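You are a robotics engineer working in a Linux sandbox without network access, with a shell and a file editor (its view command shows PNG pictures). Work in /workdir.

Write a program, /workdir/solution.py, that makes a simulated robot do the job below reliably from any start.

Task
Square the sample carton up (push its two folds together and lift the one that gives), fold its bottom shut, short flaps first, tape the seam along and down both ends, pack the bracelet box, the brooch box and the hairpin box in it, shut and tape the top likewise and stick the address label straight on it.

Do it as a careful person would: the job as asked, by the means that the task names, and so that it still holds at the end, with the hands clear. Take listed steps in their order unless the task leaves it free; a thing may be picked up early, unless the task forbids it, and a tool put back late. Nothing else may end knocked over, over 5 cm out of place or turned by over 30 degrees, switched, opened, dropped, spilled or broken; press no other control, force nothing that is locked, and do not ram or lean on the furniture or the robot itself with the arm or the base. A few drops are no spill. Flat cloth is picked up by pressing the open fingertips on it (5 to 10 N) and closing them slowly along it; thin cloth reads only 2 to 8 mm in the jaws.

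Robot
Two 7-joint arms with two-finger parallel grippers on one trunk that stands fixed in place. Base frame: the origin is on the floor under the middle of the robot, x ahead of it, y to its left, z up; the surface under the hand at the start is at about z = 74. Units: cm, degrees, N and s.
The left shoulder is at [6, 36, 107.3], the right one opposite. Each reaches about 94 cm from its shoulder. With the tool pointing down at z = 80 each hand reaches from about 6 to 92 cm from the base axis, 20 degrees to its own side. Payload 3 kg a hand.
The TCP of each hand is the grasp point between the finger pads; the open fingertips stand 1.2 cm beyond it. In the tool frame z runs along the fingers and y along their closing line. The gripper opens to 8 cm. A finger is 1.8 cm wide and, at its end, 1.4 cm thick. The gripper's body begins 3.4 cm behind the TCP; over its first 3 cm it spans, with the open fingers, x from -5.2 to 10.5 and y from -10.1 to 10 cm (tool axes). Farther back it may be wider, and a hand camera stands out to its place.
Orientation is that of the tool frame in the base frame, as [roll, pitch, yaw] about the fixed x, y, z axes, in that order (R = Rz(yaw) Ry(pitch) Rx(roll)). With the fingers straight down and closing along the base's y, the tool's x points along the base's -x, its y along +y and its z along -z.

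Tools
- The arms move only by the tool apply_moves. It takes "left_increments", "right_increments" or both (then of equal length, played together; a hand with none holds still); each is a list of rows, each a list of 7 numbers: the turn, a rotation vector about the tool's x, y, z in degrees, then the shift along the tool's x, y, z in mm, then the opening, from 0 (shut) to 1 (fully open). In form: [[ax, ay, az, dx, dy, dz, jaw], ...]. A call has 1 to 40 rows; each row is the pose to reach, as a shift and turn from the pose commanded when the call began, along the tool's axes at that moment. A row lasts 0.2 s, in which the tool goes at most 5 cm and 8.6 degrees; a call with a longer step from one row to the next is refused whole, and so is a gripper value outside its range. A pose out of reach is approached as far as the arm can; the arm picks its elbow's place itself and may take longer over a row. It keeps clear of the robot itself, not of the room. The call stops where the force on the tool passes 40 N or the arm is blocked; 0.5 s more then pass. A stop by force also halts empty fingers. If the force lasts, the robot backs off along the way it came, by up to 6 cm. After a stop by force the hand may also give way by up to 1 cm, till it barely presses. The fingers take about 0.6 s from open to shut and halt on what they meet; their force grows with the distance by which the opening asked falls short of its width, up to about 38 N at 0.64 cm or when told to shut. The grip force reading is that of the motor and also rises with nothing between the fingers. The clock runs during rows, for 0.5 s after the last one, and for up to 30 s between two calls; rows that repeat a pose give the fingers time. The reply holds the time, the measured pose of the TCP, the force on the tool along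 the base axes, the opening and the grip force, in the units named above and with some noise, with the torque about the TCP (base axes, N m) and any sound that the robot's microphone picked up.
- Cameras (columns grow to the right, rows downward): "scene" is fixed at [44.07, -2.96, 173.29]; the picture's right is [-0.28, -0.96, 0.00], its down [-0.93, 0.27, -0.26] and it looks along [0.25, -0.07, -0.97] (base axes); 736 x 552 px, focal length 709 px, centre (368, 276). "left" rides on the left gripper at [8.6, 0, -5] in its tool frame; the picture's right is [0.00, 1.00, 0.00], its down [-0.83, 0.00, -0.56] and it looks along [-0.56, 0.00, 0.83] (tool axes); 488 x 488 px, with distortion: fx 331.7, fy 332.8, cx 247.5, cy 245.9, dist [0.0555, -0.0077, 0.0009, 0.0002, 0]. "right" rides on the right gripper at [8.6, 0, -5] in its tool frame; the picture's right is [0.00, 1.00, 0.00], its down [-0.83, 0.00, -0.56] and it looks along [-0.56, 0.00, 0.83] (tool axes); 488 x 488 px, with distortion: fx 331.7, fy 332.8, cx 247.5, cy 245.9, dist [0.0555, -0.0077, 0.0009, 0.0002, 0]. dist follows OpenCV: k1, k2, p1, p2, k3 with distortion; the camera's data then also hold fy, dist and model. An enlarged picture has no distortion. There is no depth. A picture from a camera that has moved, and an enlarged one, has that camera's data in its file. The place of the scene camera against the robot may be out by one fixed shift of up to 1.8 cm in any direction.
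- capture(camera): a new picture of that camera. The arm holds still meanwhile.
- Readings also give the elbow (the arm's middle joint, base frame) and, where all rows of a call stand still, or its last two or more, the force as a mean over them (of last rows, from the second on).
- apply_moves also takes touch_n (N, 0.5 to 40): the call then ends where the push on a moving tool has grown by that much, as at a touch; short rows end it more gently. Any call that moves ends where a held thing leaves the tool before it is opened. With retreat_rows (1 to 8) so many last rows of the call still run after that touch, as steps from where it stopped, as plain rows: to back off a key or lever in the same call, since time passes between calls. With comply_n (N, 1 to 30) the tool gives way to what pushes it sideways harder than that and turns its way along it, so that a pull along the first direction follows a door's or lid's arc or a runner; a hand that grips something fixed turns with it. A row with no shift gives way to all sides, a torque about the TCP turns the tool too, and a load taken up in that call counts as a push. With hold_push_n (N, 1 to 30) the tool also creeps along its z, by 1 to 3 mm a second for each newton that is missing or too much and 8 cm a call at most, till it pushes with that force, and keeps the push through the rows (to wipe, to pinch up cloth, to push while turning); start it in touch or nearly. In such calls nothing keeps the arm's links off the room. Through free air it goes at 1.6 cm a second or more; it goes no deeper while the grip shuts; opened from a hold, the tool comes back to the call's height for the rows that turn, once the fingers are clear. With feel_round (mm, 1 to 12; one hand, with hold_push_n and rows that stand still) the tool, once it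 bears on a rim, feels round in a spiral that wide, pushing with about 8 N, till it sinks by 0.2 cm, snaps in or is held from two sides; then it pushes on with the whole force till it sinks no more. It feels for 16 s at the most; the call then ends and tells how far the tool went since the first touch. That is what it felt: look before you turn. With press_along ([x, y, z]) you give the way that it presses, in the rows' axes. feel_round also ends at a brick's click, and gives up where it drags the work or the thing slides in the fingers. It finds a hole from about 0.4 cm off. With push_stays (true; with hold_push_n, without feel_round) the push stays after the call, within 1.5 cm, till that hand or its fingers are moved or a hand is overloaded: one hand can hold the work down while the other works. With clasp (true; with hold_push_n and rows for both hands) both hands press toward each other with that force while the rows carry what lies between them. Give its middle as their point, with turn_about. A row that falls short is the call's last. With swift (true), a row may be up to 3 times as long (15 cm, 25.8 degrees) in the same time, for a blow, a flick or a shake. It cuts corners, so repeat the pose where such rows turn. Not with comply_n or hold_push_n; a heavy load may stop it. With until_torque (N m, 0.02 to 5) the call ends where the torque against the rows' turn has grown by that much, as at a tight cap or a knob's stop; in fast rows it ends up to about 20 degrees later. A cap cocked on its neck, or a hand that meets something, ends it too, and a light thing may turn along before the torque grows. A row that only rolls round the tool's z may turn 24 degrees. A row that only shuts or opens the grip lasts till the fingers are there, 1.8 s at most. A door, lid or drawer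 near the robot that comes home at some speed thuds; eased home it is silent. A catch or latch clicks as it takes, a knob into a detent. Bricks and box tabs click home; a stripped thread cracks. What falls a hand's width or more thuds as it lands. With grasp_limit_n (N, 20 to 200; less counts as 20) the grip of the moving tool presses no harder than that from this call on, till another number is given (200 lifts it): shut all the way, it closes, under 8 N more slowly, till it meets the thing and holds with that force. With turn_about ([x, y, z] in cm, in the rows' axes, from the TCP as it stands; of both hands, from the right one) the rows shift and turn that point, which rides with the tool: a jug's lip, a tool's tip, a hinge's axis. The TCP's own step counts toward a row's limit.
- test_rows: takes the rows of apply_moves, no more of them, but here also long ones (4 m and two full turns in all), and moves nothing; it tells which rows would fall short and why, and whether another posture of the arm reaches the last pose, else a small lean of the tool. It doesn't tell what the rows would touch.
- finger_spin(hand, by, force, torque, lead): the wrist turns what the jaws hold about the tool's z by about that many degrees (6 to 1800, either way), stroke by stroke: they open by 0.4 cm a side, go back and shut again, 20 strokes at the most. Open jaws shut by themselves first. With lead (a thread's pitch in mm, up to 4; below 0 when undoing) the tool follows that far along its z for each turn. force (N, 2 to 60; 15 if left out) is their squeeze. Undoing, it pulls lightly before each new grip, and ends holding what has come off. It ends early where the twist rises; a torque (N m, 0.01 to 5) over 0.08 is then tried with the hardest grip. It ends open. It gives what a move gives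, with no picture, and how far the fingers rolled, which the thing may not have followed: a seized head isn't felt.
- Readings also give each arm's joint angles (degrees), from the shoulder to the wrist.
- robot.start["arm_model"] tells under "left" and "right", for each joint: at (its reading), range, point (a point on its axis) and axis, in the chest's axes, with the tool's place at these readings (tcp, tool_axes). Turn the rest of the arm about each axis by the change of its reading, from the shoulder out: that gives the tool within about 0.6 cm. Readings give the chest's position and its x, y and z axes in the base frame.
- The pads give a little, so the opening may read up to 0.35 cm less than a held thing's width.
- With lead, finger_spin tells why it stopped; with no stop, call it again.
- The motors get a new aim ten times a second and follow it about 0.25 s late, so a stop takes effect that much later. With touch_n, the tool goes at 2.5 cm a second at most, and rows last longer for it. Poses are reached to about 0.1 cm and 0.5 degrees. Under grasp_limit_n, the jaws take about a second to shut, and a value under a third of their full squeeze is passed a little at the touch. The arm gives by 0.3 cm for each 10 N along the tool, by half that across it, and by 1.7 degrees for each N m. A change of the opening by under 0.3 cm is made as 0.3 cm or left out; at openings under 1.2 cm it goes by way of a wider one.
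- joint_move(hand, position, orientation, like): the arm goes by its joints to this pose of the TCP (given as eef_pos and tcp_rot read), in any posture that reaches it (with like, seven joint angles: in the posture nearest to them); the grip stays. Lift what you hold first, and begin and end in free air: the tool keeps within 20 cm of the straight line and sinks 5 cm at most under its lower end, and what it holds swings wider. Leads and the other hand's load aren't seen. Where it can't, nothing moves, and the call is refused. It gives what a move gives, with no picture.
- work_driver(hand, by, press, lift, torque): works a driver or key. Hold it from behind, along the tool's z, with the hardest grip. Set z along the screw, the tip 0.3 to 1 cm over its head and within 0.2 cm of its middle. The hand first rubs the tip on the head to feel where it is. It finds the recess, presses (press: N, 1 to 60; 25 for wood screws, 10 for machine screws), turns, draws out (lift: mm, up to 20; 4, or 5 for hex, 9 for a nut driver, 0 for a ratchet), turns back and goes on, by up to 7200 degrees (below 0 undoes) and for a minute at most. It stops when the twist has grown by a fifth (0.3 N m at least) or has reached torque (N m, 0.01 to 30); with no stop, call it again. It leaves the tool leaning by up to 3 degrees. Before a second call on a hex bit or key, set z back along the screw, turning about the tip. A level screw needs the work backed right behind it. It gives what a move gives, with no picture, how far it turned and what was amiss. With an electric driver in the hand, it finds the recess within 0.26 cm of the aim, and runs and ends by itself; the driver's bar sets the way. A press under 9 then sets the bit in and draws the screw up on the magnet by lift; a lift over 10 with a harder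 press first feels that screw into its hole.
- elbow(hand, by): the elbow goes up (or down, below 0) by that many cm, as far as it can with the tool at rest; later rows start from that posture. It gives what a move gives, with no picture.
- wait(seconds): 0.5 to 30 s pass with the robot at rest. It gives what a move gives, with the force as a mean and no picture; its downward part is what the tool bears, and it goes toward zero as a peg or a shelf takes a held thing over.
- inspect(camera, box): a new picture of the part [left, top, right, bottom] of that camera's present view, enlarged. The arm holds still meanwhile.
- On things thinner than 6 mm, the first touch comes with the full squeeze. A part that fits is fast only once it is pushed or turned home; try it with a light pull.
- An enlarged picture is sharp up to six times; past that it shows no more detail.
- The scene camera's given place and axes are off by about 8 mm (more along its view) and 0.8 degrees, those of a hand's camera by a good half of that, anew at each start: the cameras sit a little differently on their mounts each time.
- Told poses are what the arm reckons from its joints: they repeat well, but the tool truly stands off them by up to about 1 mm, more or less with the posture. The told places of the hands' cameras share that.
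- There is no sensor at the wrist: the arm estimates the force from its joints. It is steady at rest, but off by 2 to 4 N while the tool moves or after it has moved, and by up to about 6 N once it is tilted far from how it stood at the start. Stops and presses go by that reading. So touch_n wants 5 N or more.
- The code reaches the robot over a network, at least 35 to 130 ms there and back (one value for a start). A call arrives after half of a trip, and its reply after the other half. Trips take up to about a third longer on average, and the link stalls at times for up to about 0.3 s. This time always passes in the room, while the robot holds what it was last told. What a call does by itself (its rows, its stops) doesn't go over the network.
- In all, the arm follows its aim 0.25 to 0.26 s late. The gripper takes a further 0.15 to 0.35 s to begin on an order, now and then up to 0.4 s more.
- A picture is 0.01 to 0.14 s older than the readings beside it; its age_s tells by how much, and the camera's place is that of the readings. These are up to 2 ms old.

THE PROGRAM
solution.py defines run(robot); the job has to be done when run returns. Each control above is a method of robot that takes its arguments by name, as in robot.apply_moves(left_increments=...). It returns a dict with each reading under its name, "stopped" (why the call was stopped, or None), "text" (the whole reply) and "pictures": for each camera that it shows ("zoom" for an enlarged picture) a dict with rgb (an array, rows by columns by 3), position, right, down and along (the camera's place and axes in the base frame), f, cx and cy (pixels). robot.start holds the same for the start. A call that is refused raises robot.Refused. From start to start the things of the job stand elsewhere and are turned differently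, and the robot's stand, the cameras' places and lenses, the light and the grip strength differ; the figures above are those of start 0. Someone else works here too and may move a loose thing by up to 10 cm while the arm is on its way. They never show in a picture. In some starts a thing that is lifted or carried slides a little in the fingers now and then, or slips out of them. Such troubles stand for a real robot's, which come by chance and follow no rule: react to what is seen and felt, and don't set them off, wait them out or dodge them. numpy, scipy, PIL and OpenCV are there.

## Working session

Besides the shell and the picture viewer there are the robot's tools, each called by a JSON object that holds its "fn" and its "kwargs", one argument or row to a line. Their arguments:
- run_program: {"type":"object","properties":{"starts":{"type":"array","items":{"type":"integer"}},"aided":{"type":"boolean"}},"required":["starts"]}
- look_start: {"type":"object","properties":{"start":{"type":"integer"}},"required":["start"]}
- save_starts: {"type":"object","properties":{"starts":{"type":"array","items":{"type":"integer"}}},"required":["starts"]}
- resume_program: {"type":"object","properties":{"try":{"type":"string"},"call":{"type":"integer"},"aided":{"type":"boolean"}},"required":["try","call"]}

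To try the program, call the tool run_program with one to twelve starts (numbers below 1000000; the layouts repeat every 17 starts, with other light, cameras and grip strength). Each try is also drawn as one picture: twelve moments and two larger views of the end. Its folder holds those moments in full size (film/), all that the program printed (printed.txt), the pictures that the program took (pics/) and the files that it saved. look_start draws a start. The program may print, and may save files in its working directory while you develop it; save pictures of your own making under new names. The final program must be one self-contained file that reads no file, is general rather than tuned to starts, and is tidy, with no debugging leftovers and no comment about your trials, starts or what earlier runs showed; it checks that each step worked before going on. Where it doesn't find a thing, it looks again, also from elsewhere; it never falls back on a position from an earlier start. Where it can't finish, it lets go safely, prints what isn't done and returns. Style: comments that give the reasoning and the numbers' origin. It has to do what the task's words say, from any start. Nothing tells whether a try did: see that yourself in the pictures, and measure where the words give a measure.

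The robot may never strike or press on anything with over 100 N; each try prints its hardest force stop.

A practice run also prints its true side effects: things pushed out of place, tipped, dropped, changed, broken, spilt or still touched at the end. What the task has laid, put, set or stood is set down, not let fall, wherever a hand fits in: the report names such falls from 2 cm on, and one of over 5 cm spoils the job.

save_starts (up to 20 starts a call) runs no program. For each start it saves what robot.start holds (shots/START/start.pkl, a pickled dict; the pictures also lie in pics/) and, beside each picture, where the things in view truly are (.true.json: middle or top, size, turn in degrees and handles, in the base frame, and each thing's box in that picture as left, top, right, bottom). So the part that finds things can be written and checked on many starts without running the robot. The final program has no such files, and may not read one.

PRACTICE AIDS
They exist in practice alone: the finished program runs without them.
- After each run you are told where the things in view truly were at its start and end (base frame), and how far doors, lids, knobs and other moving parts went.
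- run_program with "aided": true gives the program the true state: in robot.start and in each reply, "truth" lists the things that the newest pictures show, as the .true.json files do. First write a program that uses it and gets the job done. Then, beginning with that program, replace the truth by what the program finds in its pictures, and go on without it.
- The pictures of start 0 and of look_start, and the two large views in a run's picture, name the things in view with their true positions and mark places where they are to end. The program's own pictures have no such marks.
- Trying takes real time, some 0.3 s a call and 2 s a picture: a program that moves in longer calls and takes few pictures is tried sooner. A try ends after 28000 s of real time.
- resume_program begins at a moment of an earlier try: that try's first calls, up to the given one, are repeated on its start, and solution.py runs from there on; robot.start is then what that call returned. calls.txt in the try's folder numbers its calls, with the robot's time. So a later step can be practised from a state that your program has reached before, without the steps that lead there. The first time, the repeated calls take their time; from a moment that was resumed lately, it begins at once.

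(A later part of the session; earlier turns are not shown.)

```bash
cd /workdir && cat src/c_eyes.py
```

```text
# ---------------------------------------------------------------- pictures

@dataclass
class Camera:
    """What is learnt about a hand's camera: its mount's error, in its own axes, and the table's tint as it sees it."""
    mount: Pose = field(default_factory=lambda: lying_at((0, 0, 0), 0))
    wood: np.ndarray = field(default_factory=lambda: vec(0.17, -0.3))


class View:
    """An undistorted picture from a hand's camera, with the camera's calibrated pose."""

    def __init__(self, picture, hand, tool_pose, camera):
        self.hand, self.tool, self.camera = hand, tool_pose, camera
        self.focal, self.centre = vec(picture['f'], picture.get('fy', picture['f'])), vec(picture['cx'], picture['cy'])
        K = np.array([[self.focal[0], 0, self.centre[0]], [0, self.focal[1], self.centre[1]], [0, 0, 1]])
        self.size = picture['rgb'].shape[1::-1]
        maps = cv2.initUndistortRectifyMap(K, vec(*picture.get('dist', [0] * 5)), None, K, self.size, cv2.CV_32FC1)
        self.rgb = cv2.remap(picture['rgb'], *maps, cv2.INTER_CUBIC, borderMode=cv2.BORDER_REPLICATE).astype(np.float32)
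        axes = Rotation.from_matrix(np.column_stack([picture[axis] for axis in ('right', 'down', 'along')]))
        self.told = Pose(vec(*picture['position']), axes.as_matrix())
        # Pixels that show the room, and not the picture's rim or the hand's own fingers.
        usable = cv2.remap(np.ones(self.size[::-1], np.uint8), *maps, cv2.INTER_NEAREST)
        self.filled = cv2.erode(usable, np.ones((5, 5)), borderValue=0).astype(np.float32)
        for side in (-1, 1):
            finger = [(x, side * (tool_pose.gap / 2 + y), z) for x in (-1.1, 1.1)
                      for y, z in ((-0.1, 1.3), (1.6, 1.3), (0, -4.5), (3.4, -4.5))]
            cv2.fillConvexPoly(usable, cv2.convexHull(self.project(tool_pose.place(finger)).astype(np.int32)), 0)
        self.usable = cv2.erode(usable, np.ones((9, 9)), borderValue=0).astype(np.float32)
        red, green, blue = np.log(self.rgb + 8).transpose(2, 0, 1)
        self.shades = np.dstack([(red + green + blue) / 3, red - green, blue - green])
        self.cue_maps = {}

    @property
    def pose(self):
        return self.told @ self.camera.mount

    def of_fingers(self):
        """The same picture with the fingers in it, from the camera's told place in the tool's axes."""
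        view = copy.copy(self)
        view.told, view.camera, view.usable, view.cue_maps = self.tool.inverse() @ self.told, Camera(), self.filled, {}
        return view

    def colours(self):
        """For each pixel, the nearest colour of the palette."""
        tint = cv2.GaussianBlur(self.shades, (0, 0), 1)[..., 1:] - self.camera.wood
        return np.argmin([((tint - colour) ** 2) @ (1, 0.4) for colour in PALETTE.values()], axis=0)

    def shows(self, colour):
        shown = self.colours == list(PALETTE).index(colour)
        if colour == 'white':       # the grey floor has the same tint, but is darker than the table
            shown &= self.shades[..., 0] > np.median(self.shades[..., 0])
        return shown.astype(np.float32)

    def cues(self, blur, colour):
        """For each pixel its edge, as a vector at twice the angle of the edge's normal, and the share of a colour.

        Twice the angle makes an edge count the same whichever side is the darker. The vector is nearly
        1 long on the crest of any clear edge, so that no single strong edge outweighs the rest.
        """
        if (blur, colour) not in self.cue_maps:
            smooth = cv2.GaussianBlur(self.shades, (0, 0), blur) * np.float32([1, 2, 1.3])
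            dx, dy = (cv2.Sobel(smooth, -1, *way) * (blur / 8) for way in ((1, 0), (0, 1)))
            edge = np.dstack([(dx * dx - dy * dy).sum(axis=2), 2 * (dx * dy).sum(axis=2)])
            strength = np.sqrt(np.linalg.norm(edge, axis=2)) + 1e-6
            crest = cv2.dilate(strength, np.ones((2 * round(1.5 * blur) + 1,) * 2))
            cues = np.dstack([edge / (strength * (crest + 0.04))[..., None], cv2.GaussianBlur(self.shows(colour), (0, 0), blur)])
            self.cue_maps[blur, colour] = cues * self.usable[..., None]
        return self.cue_maps[blur, colour]

    def project(self, points):
        pose = self.pose
        local = (points - pose.p) @ pose.R
        return local[..., :2] / np.maximum(local[..., 2:], 0.5) * self.focal + self.centre

    def on_plane(self, pixels, z):
        """Where these pixels' rays meet the level plane at height z."""
        pose, flat = self.pose, (np.asarray(pixels) - self.centre) / self.focal
        rays = np.concatenate([flat, np.ones_like(flat[..., :1])], axis=-1) @ pose.R.T
        return pose.p + rays * (z - pose.p[2]) / np.minimum(rays[..., 2:], -1e-3)

    @staticmethod
    def read(image, pixels):
        """An image's values at pixels given in an array of rows by columns."""
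        return cv2.remap(image, np.clip(pixels, -9, 9999).astype(np.float32), None, cv2.INTER_LINEAR)

    def sees(self, pixels):
        return self.read(self.usable, pixels) > 0.5


class Plan:
    """A level grid over the table, onto which views are laid."""

    def __init__(self, z, step, low=(15, -110), high=(115, 60)):
        x, y = np.meshgrid(np.arange(low[0], high[0], step), np.arange(low[1], high[1], step), indexing='ij')
        self.points, self.step = np.dstack([x, y, np.full_like(x, z)]), step

    def lay(self, view, image, farthest=75):
        """The image on this grid, and where the view covers it."""
        pixels = view.project(self.points)
        near = np.linalg.norm(self.points - view.pose.p, axis=2) < farthest
        return view.read(image, pixels), view.sees(pixels) & near


class Overlay:
    """A shape laid over views. It scores how well the shape would fit them with slightly other parameters."""

    def __init__(self, views, shape_of, values, blur):
        def points_of(shape):
            return np.vstack([np.mean(shape.strokes(), axis=0), shape.spots])
        self.values, shape = values, shape_of(values)
        points, (starts, ends) = points_of(shape), shape.strokes()
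        # The points at the present values, then how they move with each parameter.
        motion = np.array([points] + [(points_of(shape_of(values + step)) - points) / 0.1 for step in 0.1 * np.eye(len(values))])
        self.layers, self.length = [], 1e-6
        for view in views:
            pose = view.pose
            seen = view.sees(view.project(points)[None])[0] & ~shape.hides(points, pose.p)
            if seen.sum() < 5:
                continue
            du, dv = (view.project(ends) - view.project(starts)).T
            length = np.hypot(du, dv) + 1e-9
            weights = np.zeros((len(points), 3))
            weights[:len(starts), :2] = np.column_stack([dv * dv - du * du, -2 * du * dv]) / length[:, None]
            self.length += length[seen[:len(starts)]].sum()
            weights[len(starts):, 2] = 0.5 * length[seen[:len(starts)]].sum() / max(len(shape.spots), 1)
            local = motion[:, seen] @ pose.R
            local[0] -= pose.p @ pose.R
            pixels = max(1.0, round(blur * view.focal[0] / np.median(local[0, :, 2])))
            self.layers.append((view, view.cues(pixels, shape.colour), local.astype(np.float32), weights[seen].astype(np.float32)))

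    def scores(self, trials):
        """For each trial: the length in pixels that lies on the pictures' edges, and the like for the colour."""
        offsets = np.column_stack([np.ones(len(trials)), trials - self.values]).astype(np.float32)
        total = np.zeros((len(trials), 3))
        for view, cues, local, weights in self.layers:
            at = np.tensordot(offsets, local, 1)
            pixels = at[..., :2] / np.maximum(at[..., 2:], 0.5) * np.float32(view.focal) + np.float32(view.centre)
            total += np.einsum('tpc,pc->tc', view.read(cues, pixels), weights)
        return np.column_stack([total[:, 0] + total[:, 1], total[:, 2]])


@dataclass
class Fit:
    values: np.ndarray
    score: float
    edges: float        # the share of the shape's visible edges that the pictures bear out
    colour: float       # the share of its spots that have its colour


def fit(views, shape_of, starts, spread, keep=4):
    """The parameters, within `spread` of one of the starts, at which a shape fits the views best.

    Trials strewn over blurred pictures give a few candidates; each is then narrowed down on ever sharper ones.
    """
    random, spread = np.random.default_rng(0), np.asarray(spread, float)
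    candidates = []
    for start in starts:
        overlay = Overlay(views, shape_of, np.asarray(start, float), 0.6)
        # Things are mostly where they were expected, so half of the trials stay near the start.
        reach = np.repeat([1, 0.25], 3000 // max(2, len(starts)))[:, None] * spread
        trials = start + reach * random.uniform(-1, 1, reach.shape)
        candidates += zip(overlay.scores(trials).sum(axis=1), trials)
    candidates, fits = [values for _, values in sorted(candidates, key=lambda c: -c[0])], []
    while candidates and len(fits) < keep:
        values = candidates[0]
        candidates = [other for other in candidates[:200] if np.abs((other - values) / spread).max() > 0.3]
        for blur in (0.6, 0.25, 0.08):
            overlay = Overlay(views, shape_of, values, blur)
            # A step moves the shape's points by about as much as the pictures are blurred.
            lever = np.max([np.linalg.norm(local[1:], axis=2).max(axis=1) for *_, local, _ in overlay.layers] or [1], axis=0)
            scatter = np.diag(np.minimum((blur + 0.1) / (lever + 1e-6), spread / 2) ** 2) * 2
            for _ in range(7):
                trials = random.multivariate_normal(values, scatter, 120)
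                best = trials[np.argsort(-overlay.scores(trials).sum(axis=1))[:15]]
                scatter = 0.4 * scatter + 0.6 * (best - values).T @ (best - values) / len(best)
                values = best.mean(axis=0)
        overlay = Overlay(views, shape_of, values, 0.08)
        edges, colour = overlay.scores(values[None])[0]
        fits.append(Fit(values, edges + colour - 0.15 * overlay.length, edges / overlay.length, 2 * colour / overlay.length))
    return max(fits, key=lambda f: f.score)


class Eyes:
    def __init__(self, arms):
        self.arms = arms
        self.cameras = {hand: Camera() for hand in HANDS}
        self.table_edges = None

    def look(self, *hands):
        return [View(self.arms.call('capture', camera=hand)['pictures'][hand], hand, self.arms.pose(hand), self.cameras[hand])
                for hand in hands]

    # ------------------------------------------------------------ calibration

    def learn_wood(self, views):
        """The commonest tint before the robot is that of the bare table."""
        plan = Plan(TABLE, 2, (42, -75), (78, 18))
        for hand, camera in self.cameras.items():
            laid = [plan.lay(view, cv2.blur(view.shades, (15, 15))) for view in views if view.hand == hand]
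            tints = np.vstack([shades[seen][:, 1:] for shades, seen in laid])
            alike = (np.abs(tints[:, None] - tints) < (0.015, 0.04)).all(axis=2)
            camera.wood = tints[alike[alike.sum(axis=1).argmax()]].mean(axis=0)

    def grain_matches(self, views, reach):
        """Pairs of pixels in two views that show the same spot of the table's grain."""
        plan, half = Plan(TABLE, 0.15), 16
        far = half + round(reach / plan.step)
        laid = []
        for view in views:
            shades, seen = plan.lay(view, view.shades, 60)
            grain = cv2.GaussianBlur(shades[..., 0], (0, 0), 0.8) - cv2.GaussianBlur(shades[..., 0], (0, 0), 5)
            # Only bare wood is at the table's height. The flat carton is redder by 0.09 or more.
            bare = (np.abs(cv2.blur(shades, (12, 12))[..., 1:] - view.camera.wood) < (0.05, 0.15)).all(axis=2)
            laid.append((view, grain, cv2.erode((seen & bare).astype(np.uint8), np.ones((2 * half + 5,) * 2))))
        matches = []
        for (one, grain, seen), (two, other, also) in itertools.combinations(laid, 2):
            pairs = []
            for i, j in np.argwhere((seen & also)[far:-far:16, far:-far:16]) * 16 + far:
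                likeness = cv2.matchTemplate(other[i - far:i + far + 1, j - far:j + far + 1],
                                             grain[i - half:i + half + 1, j - half:j + half + 1], cv2.TM_CCOEFF_NORMED)
                _, best, _, (col, row) = cv2.minMaxLoc(likeness)
                if best > 0.7 and 0 < min(row, col) and max(row, col) < len(likeness) - 1:
                    peak = [at + (c - a) / (2 * (2 * b - a - c) + 1e-9) for at, (a, b, c) in (
                        (row, likeness[row - 1:row + 2, col]), (col, likeness[row, col - 1:col + 2]))]
                    pairs.append((plan.points[i, j], plan.points[i, j] + vec(*peak, far - half) * plan.step
                                  - (far - half) * plan.step))
            if pairs:
                here, there = np.swapaxes(pairs, 0, 1)
                matches.append((one, one.project(here), two, two.project(there)))
        return matches

    def calibrate(self, views):
        """Correct each camera's mount: the fingers show how it is shifted, the table's grain how it is turned."""
        tcp = {}        # in the camera's axes: where the TCP should be, and where the picture has it
        for hand in HANDS:
            own = [view.of_fingers() for view in views if view.hand == hand]
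            shift = self.accept(f'the {hand} fingers', fit(own, lambda p: FINGERS.at(lying_at(p, 0)), [0 * X], (1.3, 1, 1.5)), 0.25)
            tcp[hand] = own[0].told.inverse().place([0 * X, shift])

        def misfit(turns):
            for hand, turn in zip(HANDS, turns.reshape(2, 3)):
                R = Rotation.from_rotvec(turn, degrees=True).as_matrix()
                self.cameras[hand].mount = Pose(tcp[hand][0] - R @ tcp[hand][1], R)
            gaps = [(one.on_plane(here, TABLE) - two.on_plane(there, TABLE))[:, :2] for one, here, two, there in matches]
            return np.concatenate(gaps + [0.05 * turns.reshape(3, 2)]).ravel()
        turns, matches = np.zeros(6), []
        misfit(turns)
        self.learn_wood(views)
        # A degree on either mount adds up to 2 cm on the table.
        for reach, scale in ((2.1, 0.3), (0.8, 0.06)):
            matches = self.grain_matches(views, reach)
            turns = least_squares(misfit, turns, loss='cauchy', f_scale=scale).x
            gaps = np.linalg.norm(misfit(turns).reshape(-1, 2), axis=1)
        if (gaps < 0.25).sum() < 60:
            raise Snag('the cameras could not be calibrated on the table')

    # ------------------------------------------------------------ finding things

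    @staticmethod
    def shares(views, colour, z):
        """A plan at height z and, on it, the share of the views that show this colour."""
        plan = Plan(z, 0.5, (20, -100), (108, 55))
        shown, seen = np.swapaxes([plan.lay(view, view.shows(colour), 90) for view in views], 0, 1)
        return plan, (shown * seen).sum(axis=0) / np.maximum(seen.sum(axis=0), min(2, len(views)))

    def find_table(self, views):
        """The table is the largest area of wood, with the carton on it."""
        (plan, wood), (_, card) = (self.shares(views, colour, TABLE) for colour in ('wood', 'card'))
        parts, _ = ndimage.label(ndimage.binary_opening(ndimage.gaussian_filter(wood + card, 1) > 0.6, iterations=4))
        top = parts == np.bincount(parts[parts > 0]).argmax()
        self.table_edges = ConvexHull(plan.points[top][:, :2]).equations

    def margin(self, points):
        """How far each point is from the nearest edge of the table; below 0 beyond it."""
        return -(points[..., :2] @ self.table_edges[:, :2].T + self.table_edges[:, 2]).max(axis=-1)

    def accept(self, what, found, edges, colour=-1.0):
        if found.edges < edges or found.colour < colour:
            raise Snag(f'{what} is not to be seen')
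        return found.values

    def locate(self, what, views, shape, z, guess=None, mark=0 * X, period=360, least=(0.3, 0.25)):
        """The pose of a shape that lies level at height z. The search starts from patches of its colour.

        `mark` is the middle of the largest such patch in the shape's axes. Where a thing really lies, it has
        about 1.5 times the `least` shares of edges and colour; elsewhere the edges come to 0.1.
        """
        plan, share = self.shares(views, shape.colour, z + shape.spots[0, 2])
        density = ndimage.gaussian_filter(share, 5) - ndimage.gaussian_filter(share, 16)    # no wide areas
        density *= np.where(self.margin(plan.points) > -6, 1, 0.2)      # the room has all colours
        starts = []
        if guess:
            starts.append((*guess.place(mark)[:2], guess.heading))
            density *= np.linalg.norm(plan.points[..., :2] - starts[0][:2], axis=2) < 18
        for _ in range(1 if guess else 4):
            seed = plan.points.reshape(-1, 3)[density.argmax()]
            density *= np.linalg.norm(plan.points - seed, axis=2) > 12
            starts += [(*seed[:2], heading) for heading in range(0, period, 30)]

        def pose_of(values):
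            return lying_at((*values[:2], z), values[2]) @ lying_at(-level(mark), 0)
        pose = pose_of(self.accept(what, fit(views, lambda values: shape.at(pose_of(values)), starts, (4, 4, 18)), *least))
        return lying_at(pose.p, guess.heading + wrap(pose.heading - guess.heading, period)) if guess else pose

    def box(self, name, views, guess=None):
        return self.locate(f'the {name} box', views, box_shape(name), TABLE + BOXES[name][2] / 2, guess, period=180)

    def gun(self, views, guess=None, fallen=False):
        """The gun's pose; after a fall it may rest in any of its ways."""
        found = []
        for rest in GUN_RESTS if fallen else [gun_rest(guess) if guess else 'plate down']:
            pose, shape, mark = GUN_RESTS[rest]
            turn = Pose(0 * X, pose.R)
            with contextlib.suppress(Snag):
                gun = self.locate('the tape gun', views, shape.at(turn), pose.p[2], guess and guess @ turn.inverse(),
                                  turn.place(mark), least=(0.4, 0.4)) @ turn
                found.append((self.support(views, shape.at(gun)), gun))
        if not found:
            raise Snag('the tape gun is not to be seen')
        return max(found, key=first)[1]

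    def label(self, views, guess=None):
        return self.locate('the label', views, FED_LABEL, TABLE + FEEDER[2], guess, least=(0.35, 0.3))

    def stuck_label(self, views, guess):
        return self.locate('the label on the carton', views, BARE_LABEL, guess.p[2], guess, period=180)

    def lying_carton(self, views, skew):
        k = Carton(0 * X, 0, skew=skew)
        pose = self.locate('the carton', views, k.shape().at(lying_at(-TABLE * Z, 0)), TABLE, mark=7.5 * X, least=(0.2, 0.05))
        return replace(k, c=level(pose.p), heading=pose.heading)

    def carton(self, views, guess, loose=()):
        """Measure the carton's place, and then each loose angle together with the place."""
        k = guess
        for name in (None, *loose):
            def carton_of(values):
                moved = replace(k, c=vec(*values[:2], 0), heading=values[2])
                return moved if not name else replace(moved, skew=values[3]) if name == 'skew' else moved.folded(**{name: values[3]})
            place = (*k.c[:2], k.heading)
            if name:
                angle, slack = (k.skew, 2) if name == 'skew' else (k.flaps[name], 0.3)
                starts = [(*place, max(2, angle + off) if name == 'skew' else angle + off) for off in (-30, -15, 0, 15, 30)]
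                found = fit(views, lambda values: carton_of(values).shape(), starts, (slack, slack, 2 * slack, 9))
            else:
                found = fit(views, lambda values: carton_of(values).shape(), [place], (11, 11, 15))
            k = carton_of(found.values)
        # Many of the carton's edges are flat joints that hardly show: a true fit comes to 0.25 to 0.45.
        self.accept('the carton', found, 0.17)
        return k

    @staticmethod
    def support(views, shape):
        """The share of a shape's edges that the views bear out."""
        overlay = Overlay(views, lambda values: shape, np.zeros(1), 0.08)
        return overlay.scores(np.zeros((1, 1)))[0, 0] / overlay.length

    @staticmethod
    def tape_gaps(views, k):
        """Where tape is lacking, judged in each hand's view of its own half of the carton.

        Tape is less blue than the card beside it by 0.3 in the shade and by 1.1 on the top.
        """
        gaps = []
        for view in views:
            out = -k.inward(view.hand)
            top = k.c + (k.rim + CARD / 2) * Z
            for part, line in (('on the seam', [top + s * out for s in (1, 5, 9)]),
                               (f'on the {view.hand} end', [top + 11.36 * out - z * Z for z in (1.5, 2.5, 3.5)])):
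                middle, beside = (np.median(view.read(view.shades, view.project(
                    np.array(line)[:, None] + across[:, None] * direction(k.heading + k.skew)))[..., 2], axis=1)
                    for across in (np.linspace(-1.5, 1.5, 9), np.r_[-6:-3.5:5j, 3.5:6:5j]))
                if (middle - beside).max() > -0.17:
                    gaps.append(part)
        return gaps

    def gun_turn(self, view, hand):
        """How far the held gun has turned in the jaws. Only the other hand's camera, facing the nose, tells that."""
        found = fit([view], lambda values: GUN_NOSE.at(hand @ gun_grip(0, values[0]).inverse()), [(0,)], (10,))
        return self.accept("the gun's nose", found, 0.35)[0]

    def gun_slide(self, view, turn):
        """How far the held gun has slid along itself, seen from the hand that holds it."""
        found = fit([view], lambda values: GUN.at(view.tool @ gun_grip(values[0], turn).inverse()), [(0,)], (2.5,))
        return self.accept('the gun in the hand', found, 0.3)[0]
```

```bash
cd /workdir && sed -n 1,450p src/d_job.py
```

```text
# ---------------------------------------------------------------- the job

class Job:
    """The steps. Each looks before it touches and checks what it has done."""

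    # With the seam at this heading the right hand can draw the gun along it while the left holds the flaps.
    SEAM = -60

    def __init__(self, robot):
        self.arms = Arms(robot)
        self.eyes = Eyes(self.arms)
        self.troubles = Snag, robot.Refused
        self.carton = self.gun = self.gun_home = self.label = None
        self.next_carton = None     # what the step in hand is about to make of the carton
        self.boxes = {}             # those on the table
        self.packed = []
        self.creased, self.taped = set(), set()     # the carton's stages in which that has been done
        self.labelled = False
        self.put_down = None        # how to be rid of what a hand holds
        self.flat_place = self.work_place = None

    # ------------------------------------------------------------ looking round

    def look_round(self, setbacks):
        """Three views from each hand. After a setback they come from other places, and two more cover the table's ends."""
        arms, views = self.arms, []
        shift, turn = ((0, 0), (4, 25), (-4, -20))[setbacks % 3]
        stations = [(50, 36, 114, 0, 16), (60, 46, 110, 90, 0), (66, 30, 108, 155, 0)]
        if setbacks:
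            stations = [(50, 42, 114, -100 - turn, 0), (68, 38, 112, -45 - turn, 10)] + stations
        arms.rise(110, *HANDS)
        for x, y, z, yaw, lean in stations:
            # Mirrored about y = -19, the middle of the things' usual spread.
            arms.hop({hand: Pose(vec(x + shift, -19 + side * y, z), tool(X, lean, -direction(-side * (yaw + turn))), OPEN)
                      for hand, side in (('right', -1), ('left', 1))}, z)
            views += self.eyes.look(*HANDS)
        return views

    def take_stock(self, setbacks):
        """Find all the things afresh."""
        eyes, views = self.eyes, self.look_round(setbacks)
        if eyes.table_edges is None:
            eyes.calibrate(views)
        eyes.find_table(views)
        self.gun = eyes.gun(views, fallen=self.gun_home is not None)
        self.label = eyes.label(views)
        self.find_carton(views)
        self.boxes = {name: eyes.box(name, views) for name in BOXES if name not in self.packed}
        if self.carton.stage == 'lying':
            # The flat carton and the right hand beside it need 25.5 cm from the gun; farther right than
            # y = -26 the left hand would not reach. The standing carton keeps 8 cm to the left of that.
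            y = max(self.gun.place(GUN.strokes()[0])[:, 1].max() + 25.5, -26)
            self.flat_place, self.work_place = vec(57, y, 0), vec(55, np.clip(y + 8, -15, -10), 0)

    def find_carton(self, views):
        """Of the states that the carton may be in, take the one that fits best."""
        eyes, found = self.eyes, []
        searches = [functools.partial(eyes.carton, views, k, () if k.stage in self.taped else k.loose)
                    for k in (self.carton, self.next_carton) if k]
        if not self.taped:
            searches += [functools.partial(eyes.lying_carton, views, skew) for skew in (2, 20)[:1 + len(searches)]]
        for search in searches:
            with contextlib.suppress(Snag):
                found.append(search())
        if not found:
            raise Snag('the carton is not to be seen')
        self.carton, self.next_carton = max(found, key=lambda k: eyes.support(views, k.shape())), None

    def view_carton(self, *loose, hands=HANDS, apart=13):
        """Look at the carton from beyond its ends and measure its place and the angles named as loose."""
        k = self.carton
        z = max(104, k.height + 16)
        goals = {'right': Pose(k.c + apart * k.a + z * Z, upright(k.a), OPEN),
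                 'left': Pose(k.c - apart * k.a + z * Z, upright(-k.a), OPEN)}
        self.arms.hop({hand: goal for hand, goal in goals.items() if hand in hands}, z)
        views = self.eyes.look(*hands)
        self.carton, self.next_carton = self.eyes.carton(views, k, loose), None
        return views

    # ------------------------------------------------------------ gift boxes

    def feeder_block(self):
        """The feeder with the label's overhang."""
        return (self.label @ Pose(vec(1.3, 0, -FEEDER[2] / 2), np.eye(3)), FEEDER + 2.6 * X)

    def open_carton_block(self, c, heading):
        """The upright carton with its long flaps spread."""
        return (lying_at(c + (TABLE + 8.7) * Z, heading), vec(LONG + 1, WIDE + 2 * FLAP + 1, 17.4))

    def work_blocks(self):
        """The room near the table that the carton, the hands and the gun will sweep."""
        blocks = [patch(self.work_place, self.SEAM, 24, 32), patch(self.work_place, self.SEAM, 50, 8)]
        if self.carton.stage == 'lying':
            blocks += [patch(pose.p, pose.heading, 37, 24.6) for pose in self.drag_way()]
            blocks += [patch(self.flat_place, -90, 48, 24.6), patch(self.flat_place, -90, 61, 4)]    # hands, camera
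        return blocks

    @staticmethod
    def box_outline(name, box):
        return box.place(spots(0 * X, *BOXES[name][:2], 5))

    def obstacles(self, name):
        """What stands in the way of a hand that takes this box."""
        blocks = [self.feeder_block()] + [(box, BOXES[other]) for other, box in self.boxes.items() if other != name]
        if self.carton.stage == 'upright':
            blocks.append(self.open_carton_block(self.carton.c, self.carton.heading))
        return blocks

    def solids(self, but=None):
        """Everything on the table, as blocks."""
        gun = [(self.gun @ pose, size) for pose, size in (HANDLE, GUN_BODY) if but != 'gun']
        boxes = [(box, BOXES[name]) for name, box in self.boxes.items() if name != but]
        return [self.feeder_block()] + gun + boxes + self.carton.shape().blocks

    @staticmethod
    def box_grip(name, end, inset, lean, depth):
        """A hand's pose in the box's axes: `inset` from one end, leaning toward the other, tips `depth` below the lid."""
        length, width, height = BOXES[name]
        return Pose(vec(end * (inset - length / 2), 0, height / 2 + TIP - depth), tool(end * X, lean, end * X),
                    min(OPEN, width + 2.4))

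    def room_for(self, hand, pose, blocks):
        arms = self.arms
        return min(clearance(arms.outline(hand, pose), blocks), arms.spare_reach(hand, pose),
                   1 + arms.spare_roll(hand, pose) / 15)

    def packing_grips(self, name):
        """The hand's body is wider than the carton, so the TCP stays 6 cm over its floor.

        The two boxes that go on the floor are held by one end and hang aslant, so that their other end
        reaches down to it. The bracelet box goes on top of them and is held level.
        """
        inset, lean, depth = (4.0, 0, 1.9) if name == 'bracelet' else (1.3, 20, 1.2)
        return [self.box_grip(name, end, inset, lean, depth) for end in (1, -1)]

    def parking_grips(self, name):
        return [self.box_grip(name, end, BOXES[name][0] / 2 + off, lean, 1.9)
                for lean, off in ((0, 0), (15, 0), (0, -2), (0, 2), (25, 0)) for end in (1, -1)]

    def spot_quality(self, name, box, work):
        """Room left, in cm, for a box that waits here until it is packed."""
        outline = self.box_outline(name, box)
        others = self.obstacles(name)
        room = min(clearance(outline, work), self.eyes.margin(outline).min() - 1, clearance(outline, others) - 2)
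        if room > -3:
            others.append(self.open_carton_block(self.work_place, self.SEAM))
            room = min(room, max(self.room_for('left', box @ grip, others) for grip in self.packing_grips(name)))
        return room

    def boxes_in_the_way(self):
        work = self.work_blocks()
        return [name for name, box in self.boxes.items() if self.spot_quality(name, box, work) < 0.5]

    def clear_workplace(self):
        """Move a gift box out of the room that the work on the carton needs."""
        name = max(self.boxes_in_the_way(), key=lambda name: self.boxes[name].p[1])
        work, blocks = self.work_blocks(), self.obstacles(name)

        def choose(box):
            # The left hand does it if it can; the right one only gets a box part of the way.
            return max(((min(self.room_for(hand, box @ grip, blocks), enough), hand, grip)
                        for hand, enough in (('left', 1.5), ('right', 0.5)) for grip in self.parking_grips(name)), key=first)

        def merit(spot):
            # Up to 2 cm of room count; beyond that, spots far out on the left leave most for the next box.
            return (min(self.spot_quality(name, spot, work), 2) + 3 * min(self.room_for(hand, spot @ grip, blocks) - 1, 0)
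                    + 0.02 * spot.p[1] - 1e-4 * angle_between(spot.R, self.boxes[name].R))
        hand, grip = self.take_box(name, choose)
        spot = max((lying_at((x, y, self.boxes[name].p[2]), heading) for x in range(40, 82, 2)
                    for y in range(0, 44 if hand == 'left' else 22, 2) for heading in range(0, 360, 45)), key=merit)
        self.set_box(hand, name, grip, spot)
        self.boxes[name] = self.eyes.box(name, self.eyes.look(hand), spot)

    def slide(self, hand, way, z):
        """Press the fingertips on something whose top is at about height z and draw it along the table."""
        arms = self.arms
        arms.go(hand, [way[0] + 5 * Z, way[0] + 0.8 * Z])
        if not arms.go(hand, way[0].at_height(z + TIP - 0.8), step=0.12, touch_n=6):
            raise Snag('there is nothing under the fingertips')
        arms.shift(hand, -0.25 * Z)      # 8 N, at the arm's 0.3 cm per 10 N
        arms.go(hand, [pose.at_height(arms.aim[hand].p[2]) for pose in way[1:]], step=1, turn=2)
        arms.shift(hand, 5 * Z)

    def nudge(self, point, shift, blocks, gap=0.6):
        """Slide a thing by this point of its top, with the hand and in the way that has most room."""
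        options = [(hand, Pose(point + TIP * Z, tool(direction(yaw), lean, direction(yaw)), gap))
                   for lean in (0, 15, -15, -25, 30, 45) for hand in HANDS for yaw in range(0, 360, 20)]
        hand, pose = max(options, key=lambda option: min(2, *(self.room_for(option[0], option[1] + d, blocks) for d in (0, shift))))
        self.arms.park(OTHER[hand])
        self.arms.hop({hand: pose + 8 * Z}, max(102, self.carton.height + 14))
        self.slide(hand, [pose, pose + shift], point[2])

    def free_box(self, name, choose):
        """Slide a box by its lid away from what leaves the hand no room to grasp it."""
        box, blocks = self.boxes[name], self.obstacles(name)
        near = blocks + [(pose + 1 * Z, size) for pose, size in self.carton.shape().blocks]

        def merit(shift):
            outlines = np.vstack([self.box_outline(name, box + t * shift) for t in (0.5, 1)])
            return min(choose(box + shift)[0], 1.5, 2 + 3 * clearance(outlines, near), self.eyes.margin(outlines).min())
        shift = max((d * direction(heading) for d in (4, 7, 10) for heading in range(0, 360, 30)), key=merit)
        self.nudge(box.p + BOXES[name][2] / 2 * Z, shift, blocks)
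        self.boxes[name] = box + shift

    def take_box(self, name, choose):
        """Look at a box from above and grasp it as `choose` says (room to spare, hand, grip)."""
        arms = self.arms
        for attempt in range(5):
            if choose(self.boxes[name])[0] < 0.4 and attempt < 2:
                self.free_box(name, choose)
            _, hand, grip = choose(self.boxes[name])
            pose = self.boxes[name] @ grip
            high = max(102, self.carton.height + 14)
            if np.linalg.norm(level(arms.aim[hand].p - pose.p)) > 12 or angle_between(arms.aim[hand].R, pose.R) > 30:
                if self.carton.stage != 'upright' or np.linalg.norm(level(arms.aim[OTHER[hand]].p - pose.p)) < 30:
                    arms.park(OTHER[hand])
                arms.hop({hand: pose.at_height(high)}, high)
            arms.go(hand, pose + 11 * Z, settle=2)
            was, self.boxes[name] = self.boxes[name], self.eyes.box(name, self.eyes.look(hand), self.boxes[name])
            if np.linalg.norm(self.boxes[name].p - was.p) > 1 or angle_between(self.boxes[name].R, was.R) > 10:
                continue
            pose = self.boxes[name] @ grip
            arms.go(hand, pose + 3.5 * Z)
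            if not arms.go(hand, pose, step=0.4, touch_n=8):
                arms.grip(hand, 0, grasp_limit_n=20)
                if abs(arms.width(hand) - BOXES[name][1]) < 0.6:
                    self.put_down = functools.partial(self.set_box, hand, name, grip, self.boxes[name])
                    return hand, grip
                arms.grip(hand, grip.gap)
            arms.shift(hand, 11 * Z)
        raise Snag(f'could not grasp the {name} box')

    def carry_box(self, hand, name, grip, goal):
        self.arms.carry(hand, goal + 3 * Z, grip.inverse().place(box_shape(name).strokes()[0]), self.solids(but=name))

    def set_box(self, hand, name, grip, spot):
        arms, pose = self.arms, spot @ grip
        self.carry_box(hand, name, grip, pose)
        arms.go(hand, pose.opened(0) + 2 * Z)
        arms.go(hand, pose.opened(0) + (-0.3 * Z), step=0.25, touch_n=6)
        self.put_down = None
        arms.grip(hand, pose.gap)
        arms.go(hand, pose + 11 * Z, settle=2)

    def pack(self):
        """Brooch and hairpin box go side by side on the floor, the bracelet box across them.

        So all stay about 1 cm clear of the short flaps, which swing down past level when they are creased.
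        """
        arms = self.arms
        # The TCP's place along a and n, its height, and the camera's heading from a.
        places = {'brooch': (1.9, -2.0, 80.8, 194), 'hairpin': (-2.9, 2.4, 80.8, 10), 'bracelet': (0, 1.25, 81.0, -90)}
        name = next(name for name in places if name not in self.packed)
        along, across, z, turn = places[name]

        def choose(box):
            return max(((self.room_for('left', box @ grip, self.obstacles(name)), 'left', grip)
                        for grip in self.packing_grips(name)), key=first)

        def goal():
            k = self.carton
            return Pose(k.c + along * k.a + across * k.n + z * Z, upright(direction(k.heading + turn)))
        self.view_carton(hands=['right'], apart=24)
        _, grip = self.take_box(name, choose)
        self.carry_box('left', name, grip, goal())
        self.carton = self.eyes.carton(self.eyes.look(*HANDS), self.carton)
        arms.go('left', [goal().at_height(arms.aim['left'].p[2]), goal() + 4 * Z], step=2)
        if arms.go('left', goal(), step=0.4, touch_n=8) and arms.pose('left').p[2] > z + 1.5:
            raise Snag(f'the {name} box does not go into the carton')
        self.put_down = None
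        arms.grip('left', BOXES[name][1] + 0.5)
        arms.go('left', goal().at_height(100), settle=2)
        self.check_packed(name, self.eyes.look('left'))

    def check_packed(self, name, views):
        k = self.carton
        plan, share = self.eyes.shares(views, name, TABLE + 5)
        inside = (np.abs((plan.points - k.c) @ np.column_stack([k.a, k.n])) < (LONG / 2, WIDE / 2)).all(axis=2)
        # A lid has 40 square cm; a third of that must show.
        if share[inside].sum() * plan.step ** 2 < 13:
            raise Snag(f'the {name} box is not in the carton')
        self.packed.append(name)
        self.boxes.pop(name, None)

    # ------------------------------------------------------------ setting the carton up

    def drag_way(self):
        """Poses of the flat carton on a way to its place that passes gun and feeder.

        The leaflet stands somewhere beyond x = 80, so no corner swings out farther than that or than it lies now.
        """
        k = self.carton
        start, change = vec(*k.c[:2], k.heading), vec(*(self.flat_place - k.c)[:2], wrap(-90 - k.heading))
        things = np.vstack([self.gun.place(GUN.strokes()[0]), self.label.place(FED_LABEL.strokes()[0])])
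        corners = spots(0 * X, 37, 24.6, 2)

        def way(via):
            shares = np.vstack([np.linspace((0, 0, 0), via, 5), np.linspace(via, (1, 1, 1), 5)[1:]])
            return [lying_at((x, y, 0), heading) for x, y, heading in start + shares * change]

        def merit(via):
            poses = way(via)
            reach = [pose.place(corners)[:, 0].max() for pose in poses]
            room = min(clearance(things, [patch(pose.p, pose.heading, 37, 24.6) for pose in poses]),
                       max(reach[0] + 1, 80) - max(reach), 1.5)
            return room - 0.1 * np.linalg.norm(np.subtract(via, 0.5))
        return way(max(itertools.product((0, 0.5, 1, 1.2), (0, 0.5, 1), (0, 0.5, 1)), key=merit))

    def drag_flat(self):
        """Slide the flat carton, under two fingertips, to where both hands reach its folds."""
        arms = self.arms
        arms.park('left')
        for attempt in range(7):
            k = self.carton
            arms.hop({'right': Pose(k.c - 6 * X + 104 * Z, upright(-X), OPEN)}, 104)
            k = self.carton = self.eyes.carton(self.eyes.look('right'), k)
            if self.lies_in_place(1.5, 4) or self.boxes_in_the_way():
                return
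            # The wrist takes 70 degrees in one go, half of them to either side.
            way = [pose for pose in self.drag_way() if abs(wrap(pose.heading - k.heading)) < 71]
            turn = wrap(way[-1].heading - k.heading)
            touch = Pose(3 * X + (k.height + TIP) * Z, upright(-direction(-turn / 2 - k.heading)))
            self.slide('right', [pose @ touch for pose in way], TABLE + 1.2)
            self.carton = replace(k, c=way[-1].p, heading=way[-1].heading)
        raise Snag('the flat carton does not follow the fingers')

    def lies_in_place(self, distance, angle):
        return np.linalg.norm(self.carton.c - self.flat_place) < distance and abs(wrap(self.carton.heading + 90)) < angle

    def open_tube(self):
        """Push the two folds together and lift the right one, which gives, until the creases have taken a set."""
        arms = self.arms
        self.view_carton()
        if not self.lies_in_place(2.5, 7):
            return
        k = self.carton
        h, R = k.a, upright(-k.a)
        # The left fingertips reach down to the table; the right ones meet only the upper layer's edge.
        def beside(distance, up=0):
            return {'right': Pose(k.c + distance * h + (76 + up) * Z, R, 4.8),
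                    'left': Pose(k.c - distance * h + (75.25 + up) * Z, R, 4.8)}
        arms.hop(beside(21.3, 4), 100)
        arms.move(beside(21.3), step=1)
        if not arms.move(beside(18), step=0.3, touch_n=8):
            raise Snag('the folds are not between the hands')
        fold = level(arms.pose('left').p + arms.pose('right').p) / 2 - 18.5 * h + TABLE * Z

        # A TCP is 0.8 cm from the fold that it touches; 0.8 cm further in, the hands push with 20 N.
        def right(angle, squeeze, up):
            corner = fold + 22 * h + CARD * Z + 15 * (cosd(angle) * h + sind(angle) * Z)
            return Pose(corner + (0.8 - squeeze + CARD * sind(angle)) * h + up * Z, R)

        def left(angle, squeeze, lean):
            back = CARD * sind(angle) + 0.8 * cosd(lean) + 0.9 * sind(lean) - squeeze
            return Pose(fold - back * h + (0.05 + TIP * cosd(lean) + 0.6 * sind(lean)) * Z, tool(h, lean, -h))
        # The wall's angle, the squeeze, the left hand's lean away from the rising wall, the right TCP over its fold.
        arc = ((2, .8, 0, 1.12), (6, .8, 0, 1.12), (14, .8, 0, 1.1), (22, .4, 0, 1.0), (35, .25, 5, .7),
               (45, .25, 12, .5), (55, .25, 20, .3), (68, .25, 21, .3))
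        for part, step in ((arc[:1], 0.3), (arc[1:], 0.6)):
            arms.move({'right': [right(angle, squeeze, up) for angle, squeeze, _, up in part],
                       'left': [left(angle, squeeze, lean) for angle, squeeze, lean, _ in part]},
                      step=step, turn=2, settle=2)
        arms.go('right', [right(angle, -0.3, 1) for angle in (55, 45, 35, 25)] + [right(20, -2, 1)], step=0.7)
        arms.move({'left': arms.aim['left'] + (10 * Z - 2 * h), 'right': arms.aim['right'] + 10 * Z})
        self.carton = replace(k, c=level(fold) + 18 * h, skew=20)
        self.view_carton('skew')
        if self.carton.skew < 10:
            raise Snag('the carton has not opened')

    def stand_tube(self):
        """Take the upper bottom flap by its edge; the tube then hangs bottom up and is stood on its top flaps."""
        arms, k = self.arms, self.carton
        e = k.n
        # 1 cm right of the tube's middle, so that it hangs level.
        edge = k.c + 1 * k.a - (WALL / 2 + FLAP) * e + (k.height + 0.8) * Z

        def at(inward, z, lean, gap):
            return Pose(level(edge) + inward * e + z * Z, tool(e, lean, -k.a), gap)
        arms.park('right', high=104)
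        arms.hop({'left': at(-2, edge[2], 45, OPEN)}, 100)
        arms.go('left', at(3.3, edge[2], 45, OPEN), step=1)
        arms.go('left', [at(3.3, 84, 55, 4), at(3.0, 87, 60, 1.6)], step=1, turn=3)
        arms.grip('left', 0)
        if not 0.05 < arms.width('left') < 0.8:
            raise Snag('the flap is not between the fingers')
        a, n, skew = direction(self.SEAM), direction(self.SEAM + 90), 28
        goal = Pose(self.work_place + WIDE / 2 * n - 6 * a, upright(-a))
        standing = Carton(self.work_place + WIDE / 2 * (n - direction(self.SEAM + skew)), self.SEAM, 'bottom up', skew)
        self.next_carton, self.put_down = standing, functools.partial(self.lower, 'left')
        arms.go('left', [at(8, 97, 30, None), goal.at_height(101)], step=2, turn=4)
        self.lower('left')
        arms.grip('left', 2)
        arms.shift('left', 7 * Z)
        self.carton = standing
        self.view_carton('skew')

    def lower(self, *hands):
        """Bring the held carton straight down until it stands."""
        arms, self.put_down = self.arms, None
        drop = min(arms.aim[hand].p[2] for hand in hands) - TABLE - 4
        arms.move({hand: arms.aim[hand] + (-drop * Z) for hand in hands}, step=0.3, touch_n=6)

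    def push_short_flap(self, hand, k, aside):
        """Fold a bottom short flap in with open jaws, then stay behind its wall as a fence."""
        m = k.inward(hand)
        hinge = k.c - 11 * m + k.rim * Z

        def at(inward, up, lean):
            return Pose(hinge + aside * k.n + inward * m + up * Z, tool(m, lean, -Z), OPEN)
        self.arms.go(hand, [at(-1.8, -0.5, 48), at(-1.8, 4, 52), at(0.8, 3.6, 62), at(2, 2, 63), at(2, 0.6, 55),
                            at(2, 0.2, 52), at(1.8, -0.3, 48)], step=0.7, turn=3)
        self.arms.wait(4)
        self.arms.go(hand, [at(1.5, 3.5, 50), at(-3, 3, 50), at(-3, -2, 50), at(-1.8, -2, 50)], step=1.5)

    def square_up(self):
        """The right hand holds the far wall by its flap, the left swings the end wall square and a little past.

        The tube would spring back; the first short flap, once it is in, keeps it square.
        """
        arms, was = self.arms, self.carton
        a, n = was.a, was.n
        k = replace(was, c=was.c + WIDE / 2 * (direction(was.heading + was.skew) - n), skew=90)
        pinch = Pose(k.c + WIDE / 2 * n + 2 * a + (k.height - 1.7) * Z, tool(-a, 25, Z), 2.4)

        def wall(angle, off=0):
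            along, normal = -direction(k.heading + angle), direction(k.heading + angle - 90)
            corner = k.c + 7.5 * n - 11 * a
            return Pose(corner + 7.2 * along - (1.8 + off) * normal + (k.rim - 2.2) * Z, tool(normal, 45, -Z), OPEN)
        # With its elbow turned in, the left arm's wrist stays clear of its limits all through the swing.
        arms.hop({'left': wall(was.skew, 3.5).at_height(108), 'right': pinch + (5 * Z + 2 * a)}, 110,
                 {'left': [80, 17, -70, 110, 53, 94, -129]})
        arms.go('right', pinch, step=1)
        arms.grip('right', 0)
        if not 0.05 < arms.width('right') < 0.8:
            raise Snag('the far flap is not between the fingers')
        arms.go('left', wall(was.skew, 3.5))
        arms.go('left', [wall(angle) for angle in np.linspace(was.skew, 108, 9)], step=1, turn=3)
        arms.wait(6)
        arms.go('left', [wall(100), wall(90)], step=1, turn=3)
        self.push_short_flap('left', k, 0.4)
        arms.grip('right', 2.4)
        arms.hop({'right': Pose(k.c + 14.5 * a + k.rim * Z, tool(-a, 48, -Z), OPEN)}, 110)
        self.push_short_flap('right', k, 0)
        arms.move({hand: arms.aim[hand] + (-3 * k.inward(hand)) for hand in HANDS})
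        self.carton = replace(k, skew=87.4).folded(left=65, right=65)
        self.view_carton(*SHORT_FLAPS)

    # ------------------------------------------------------------ flaps
```

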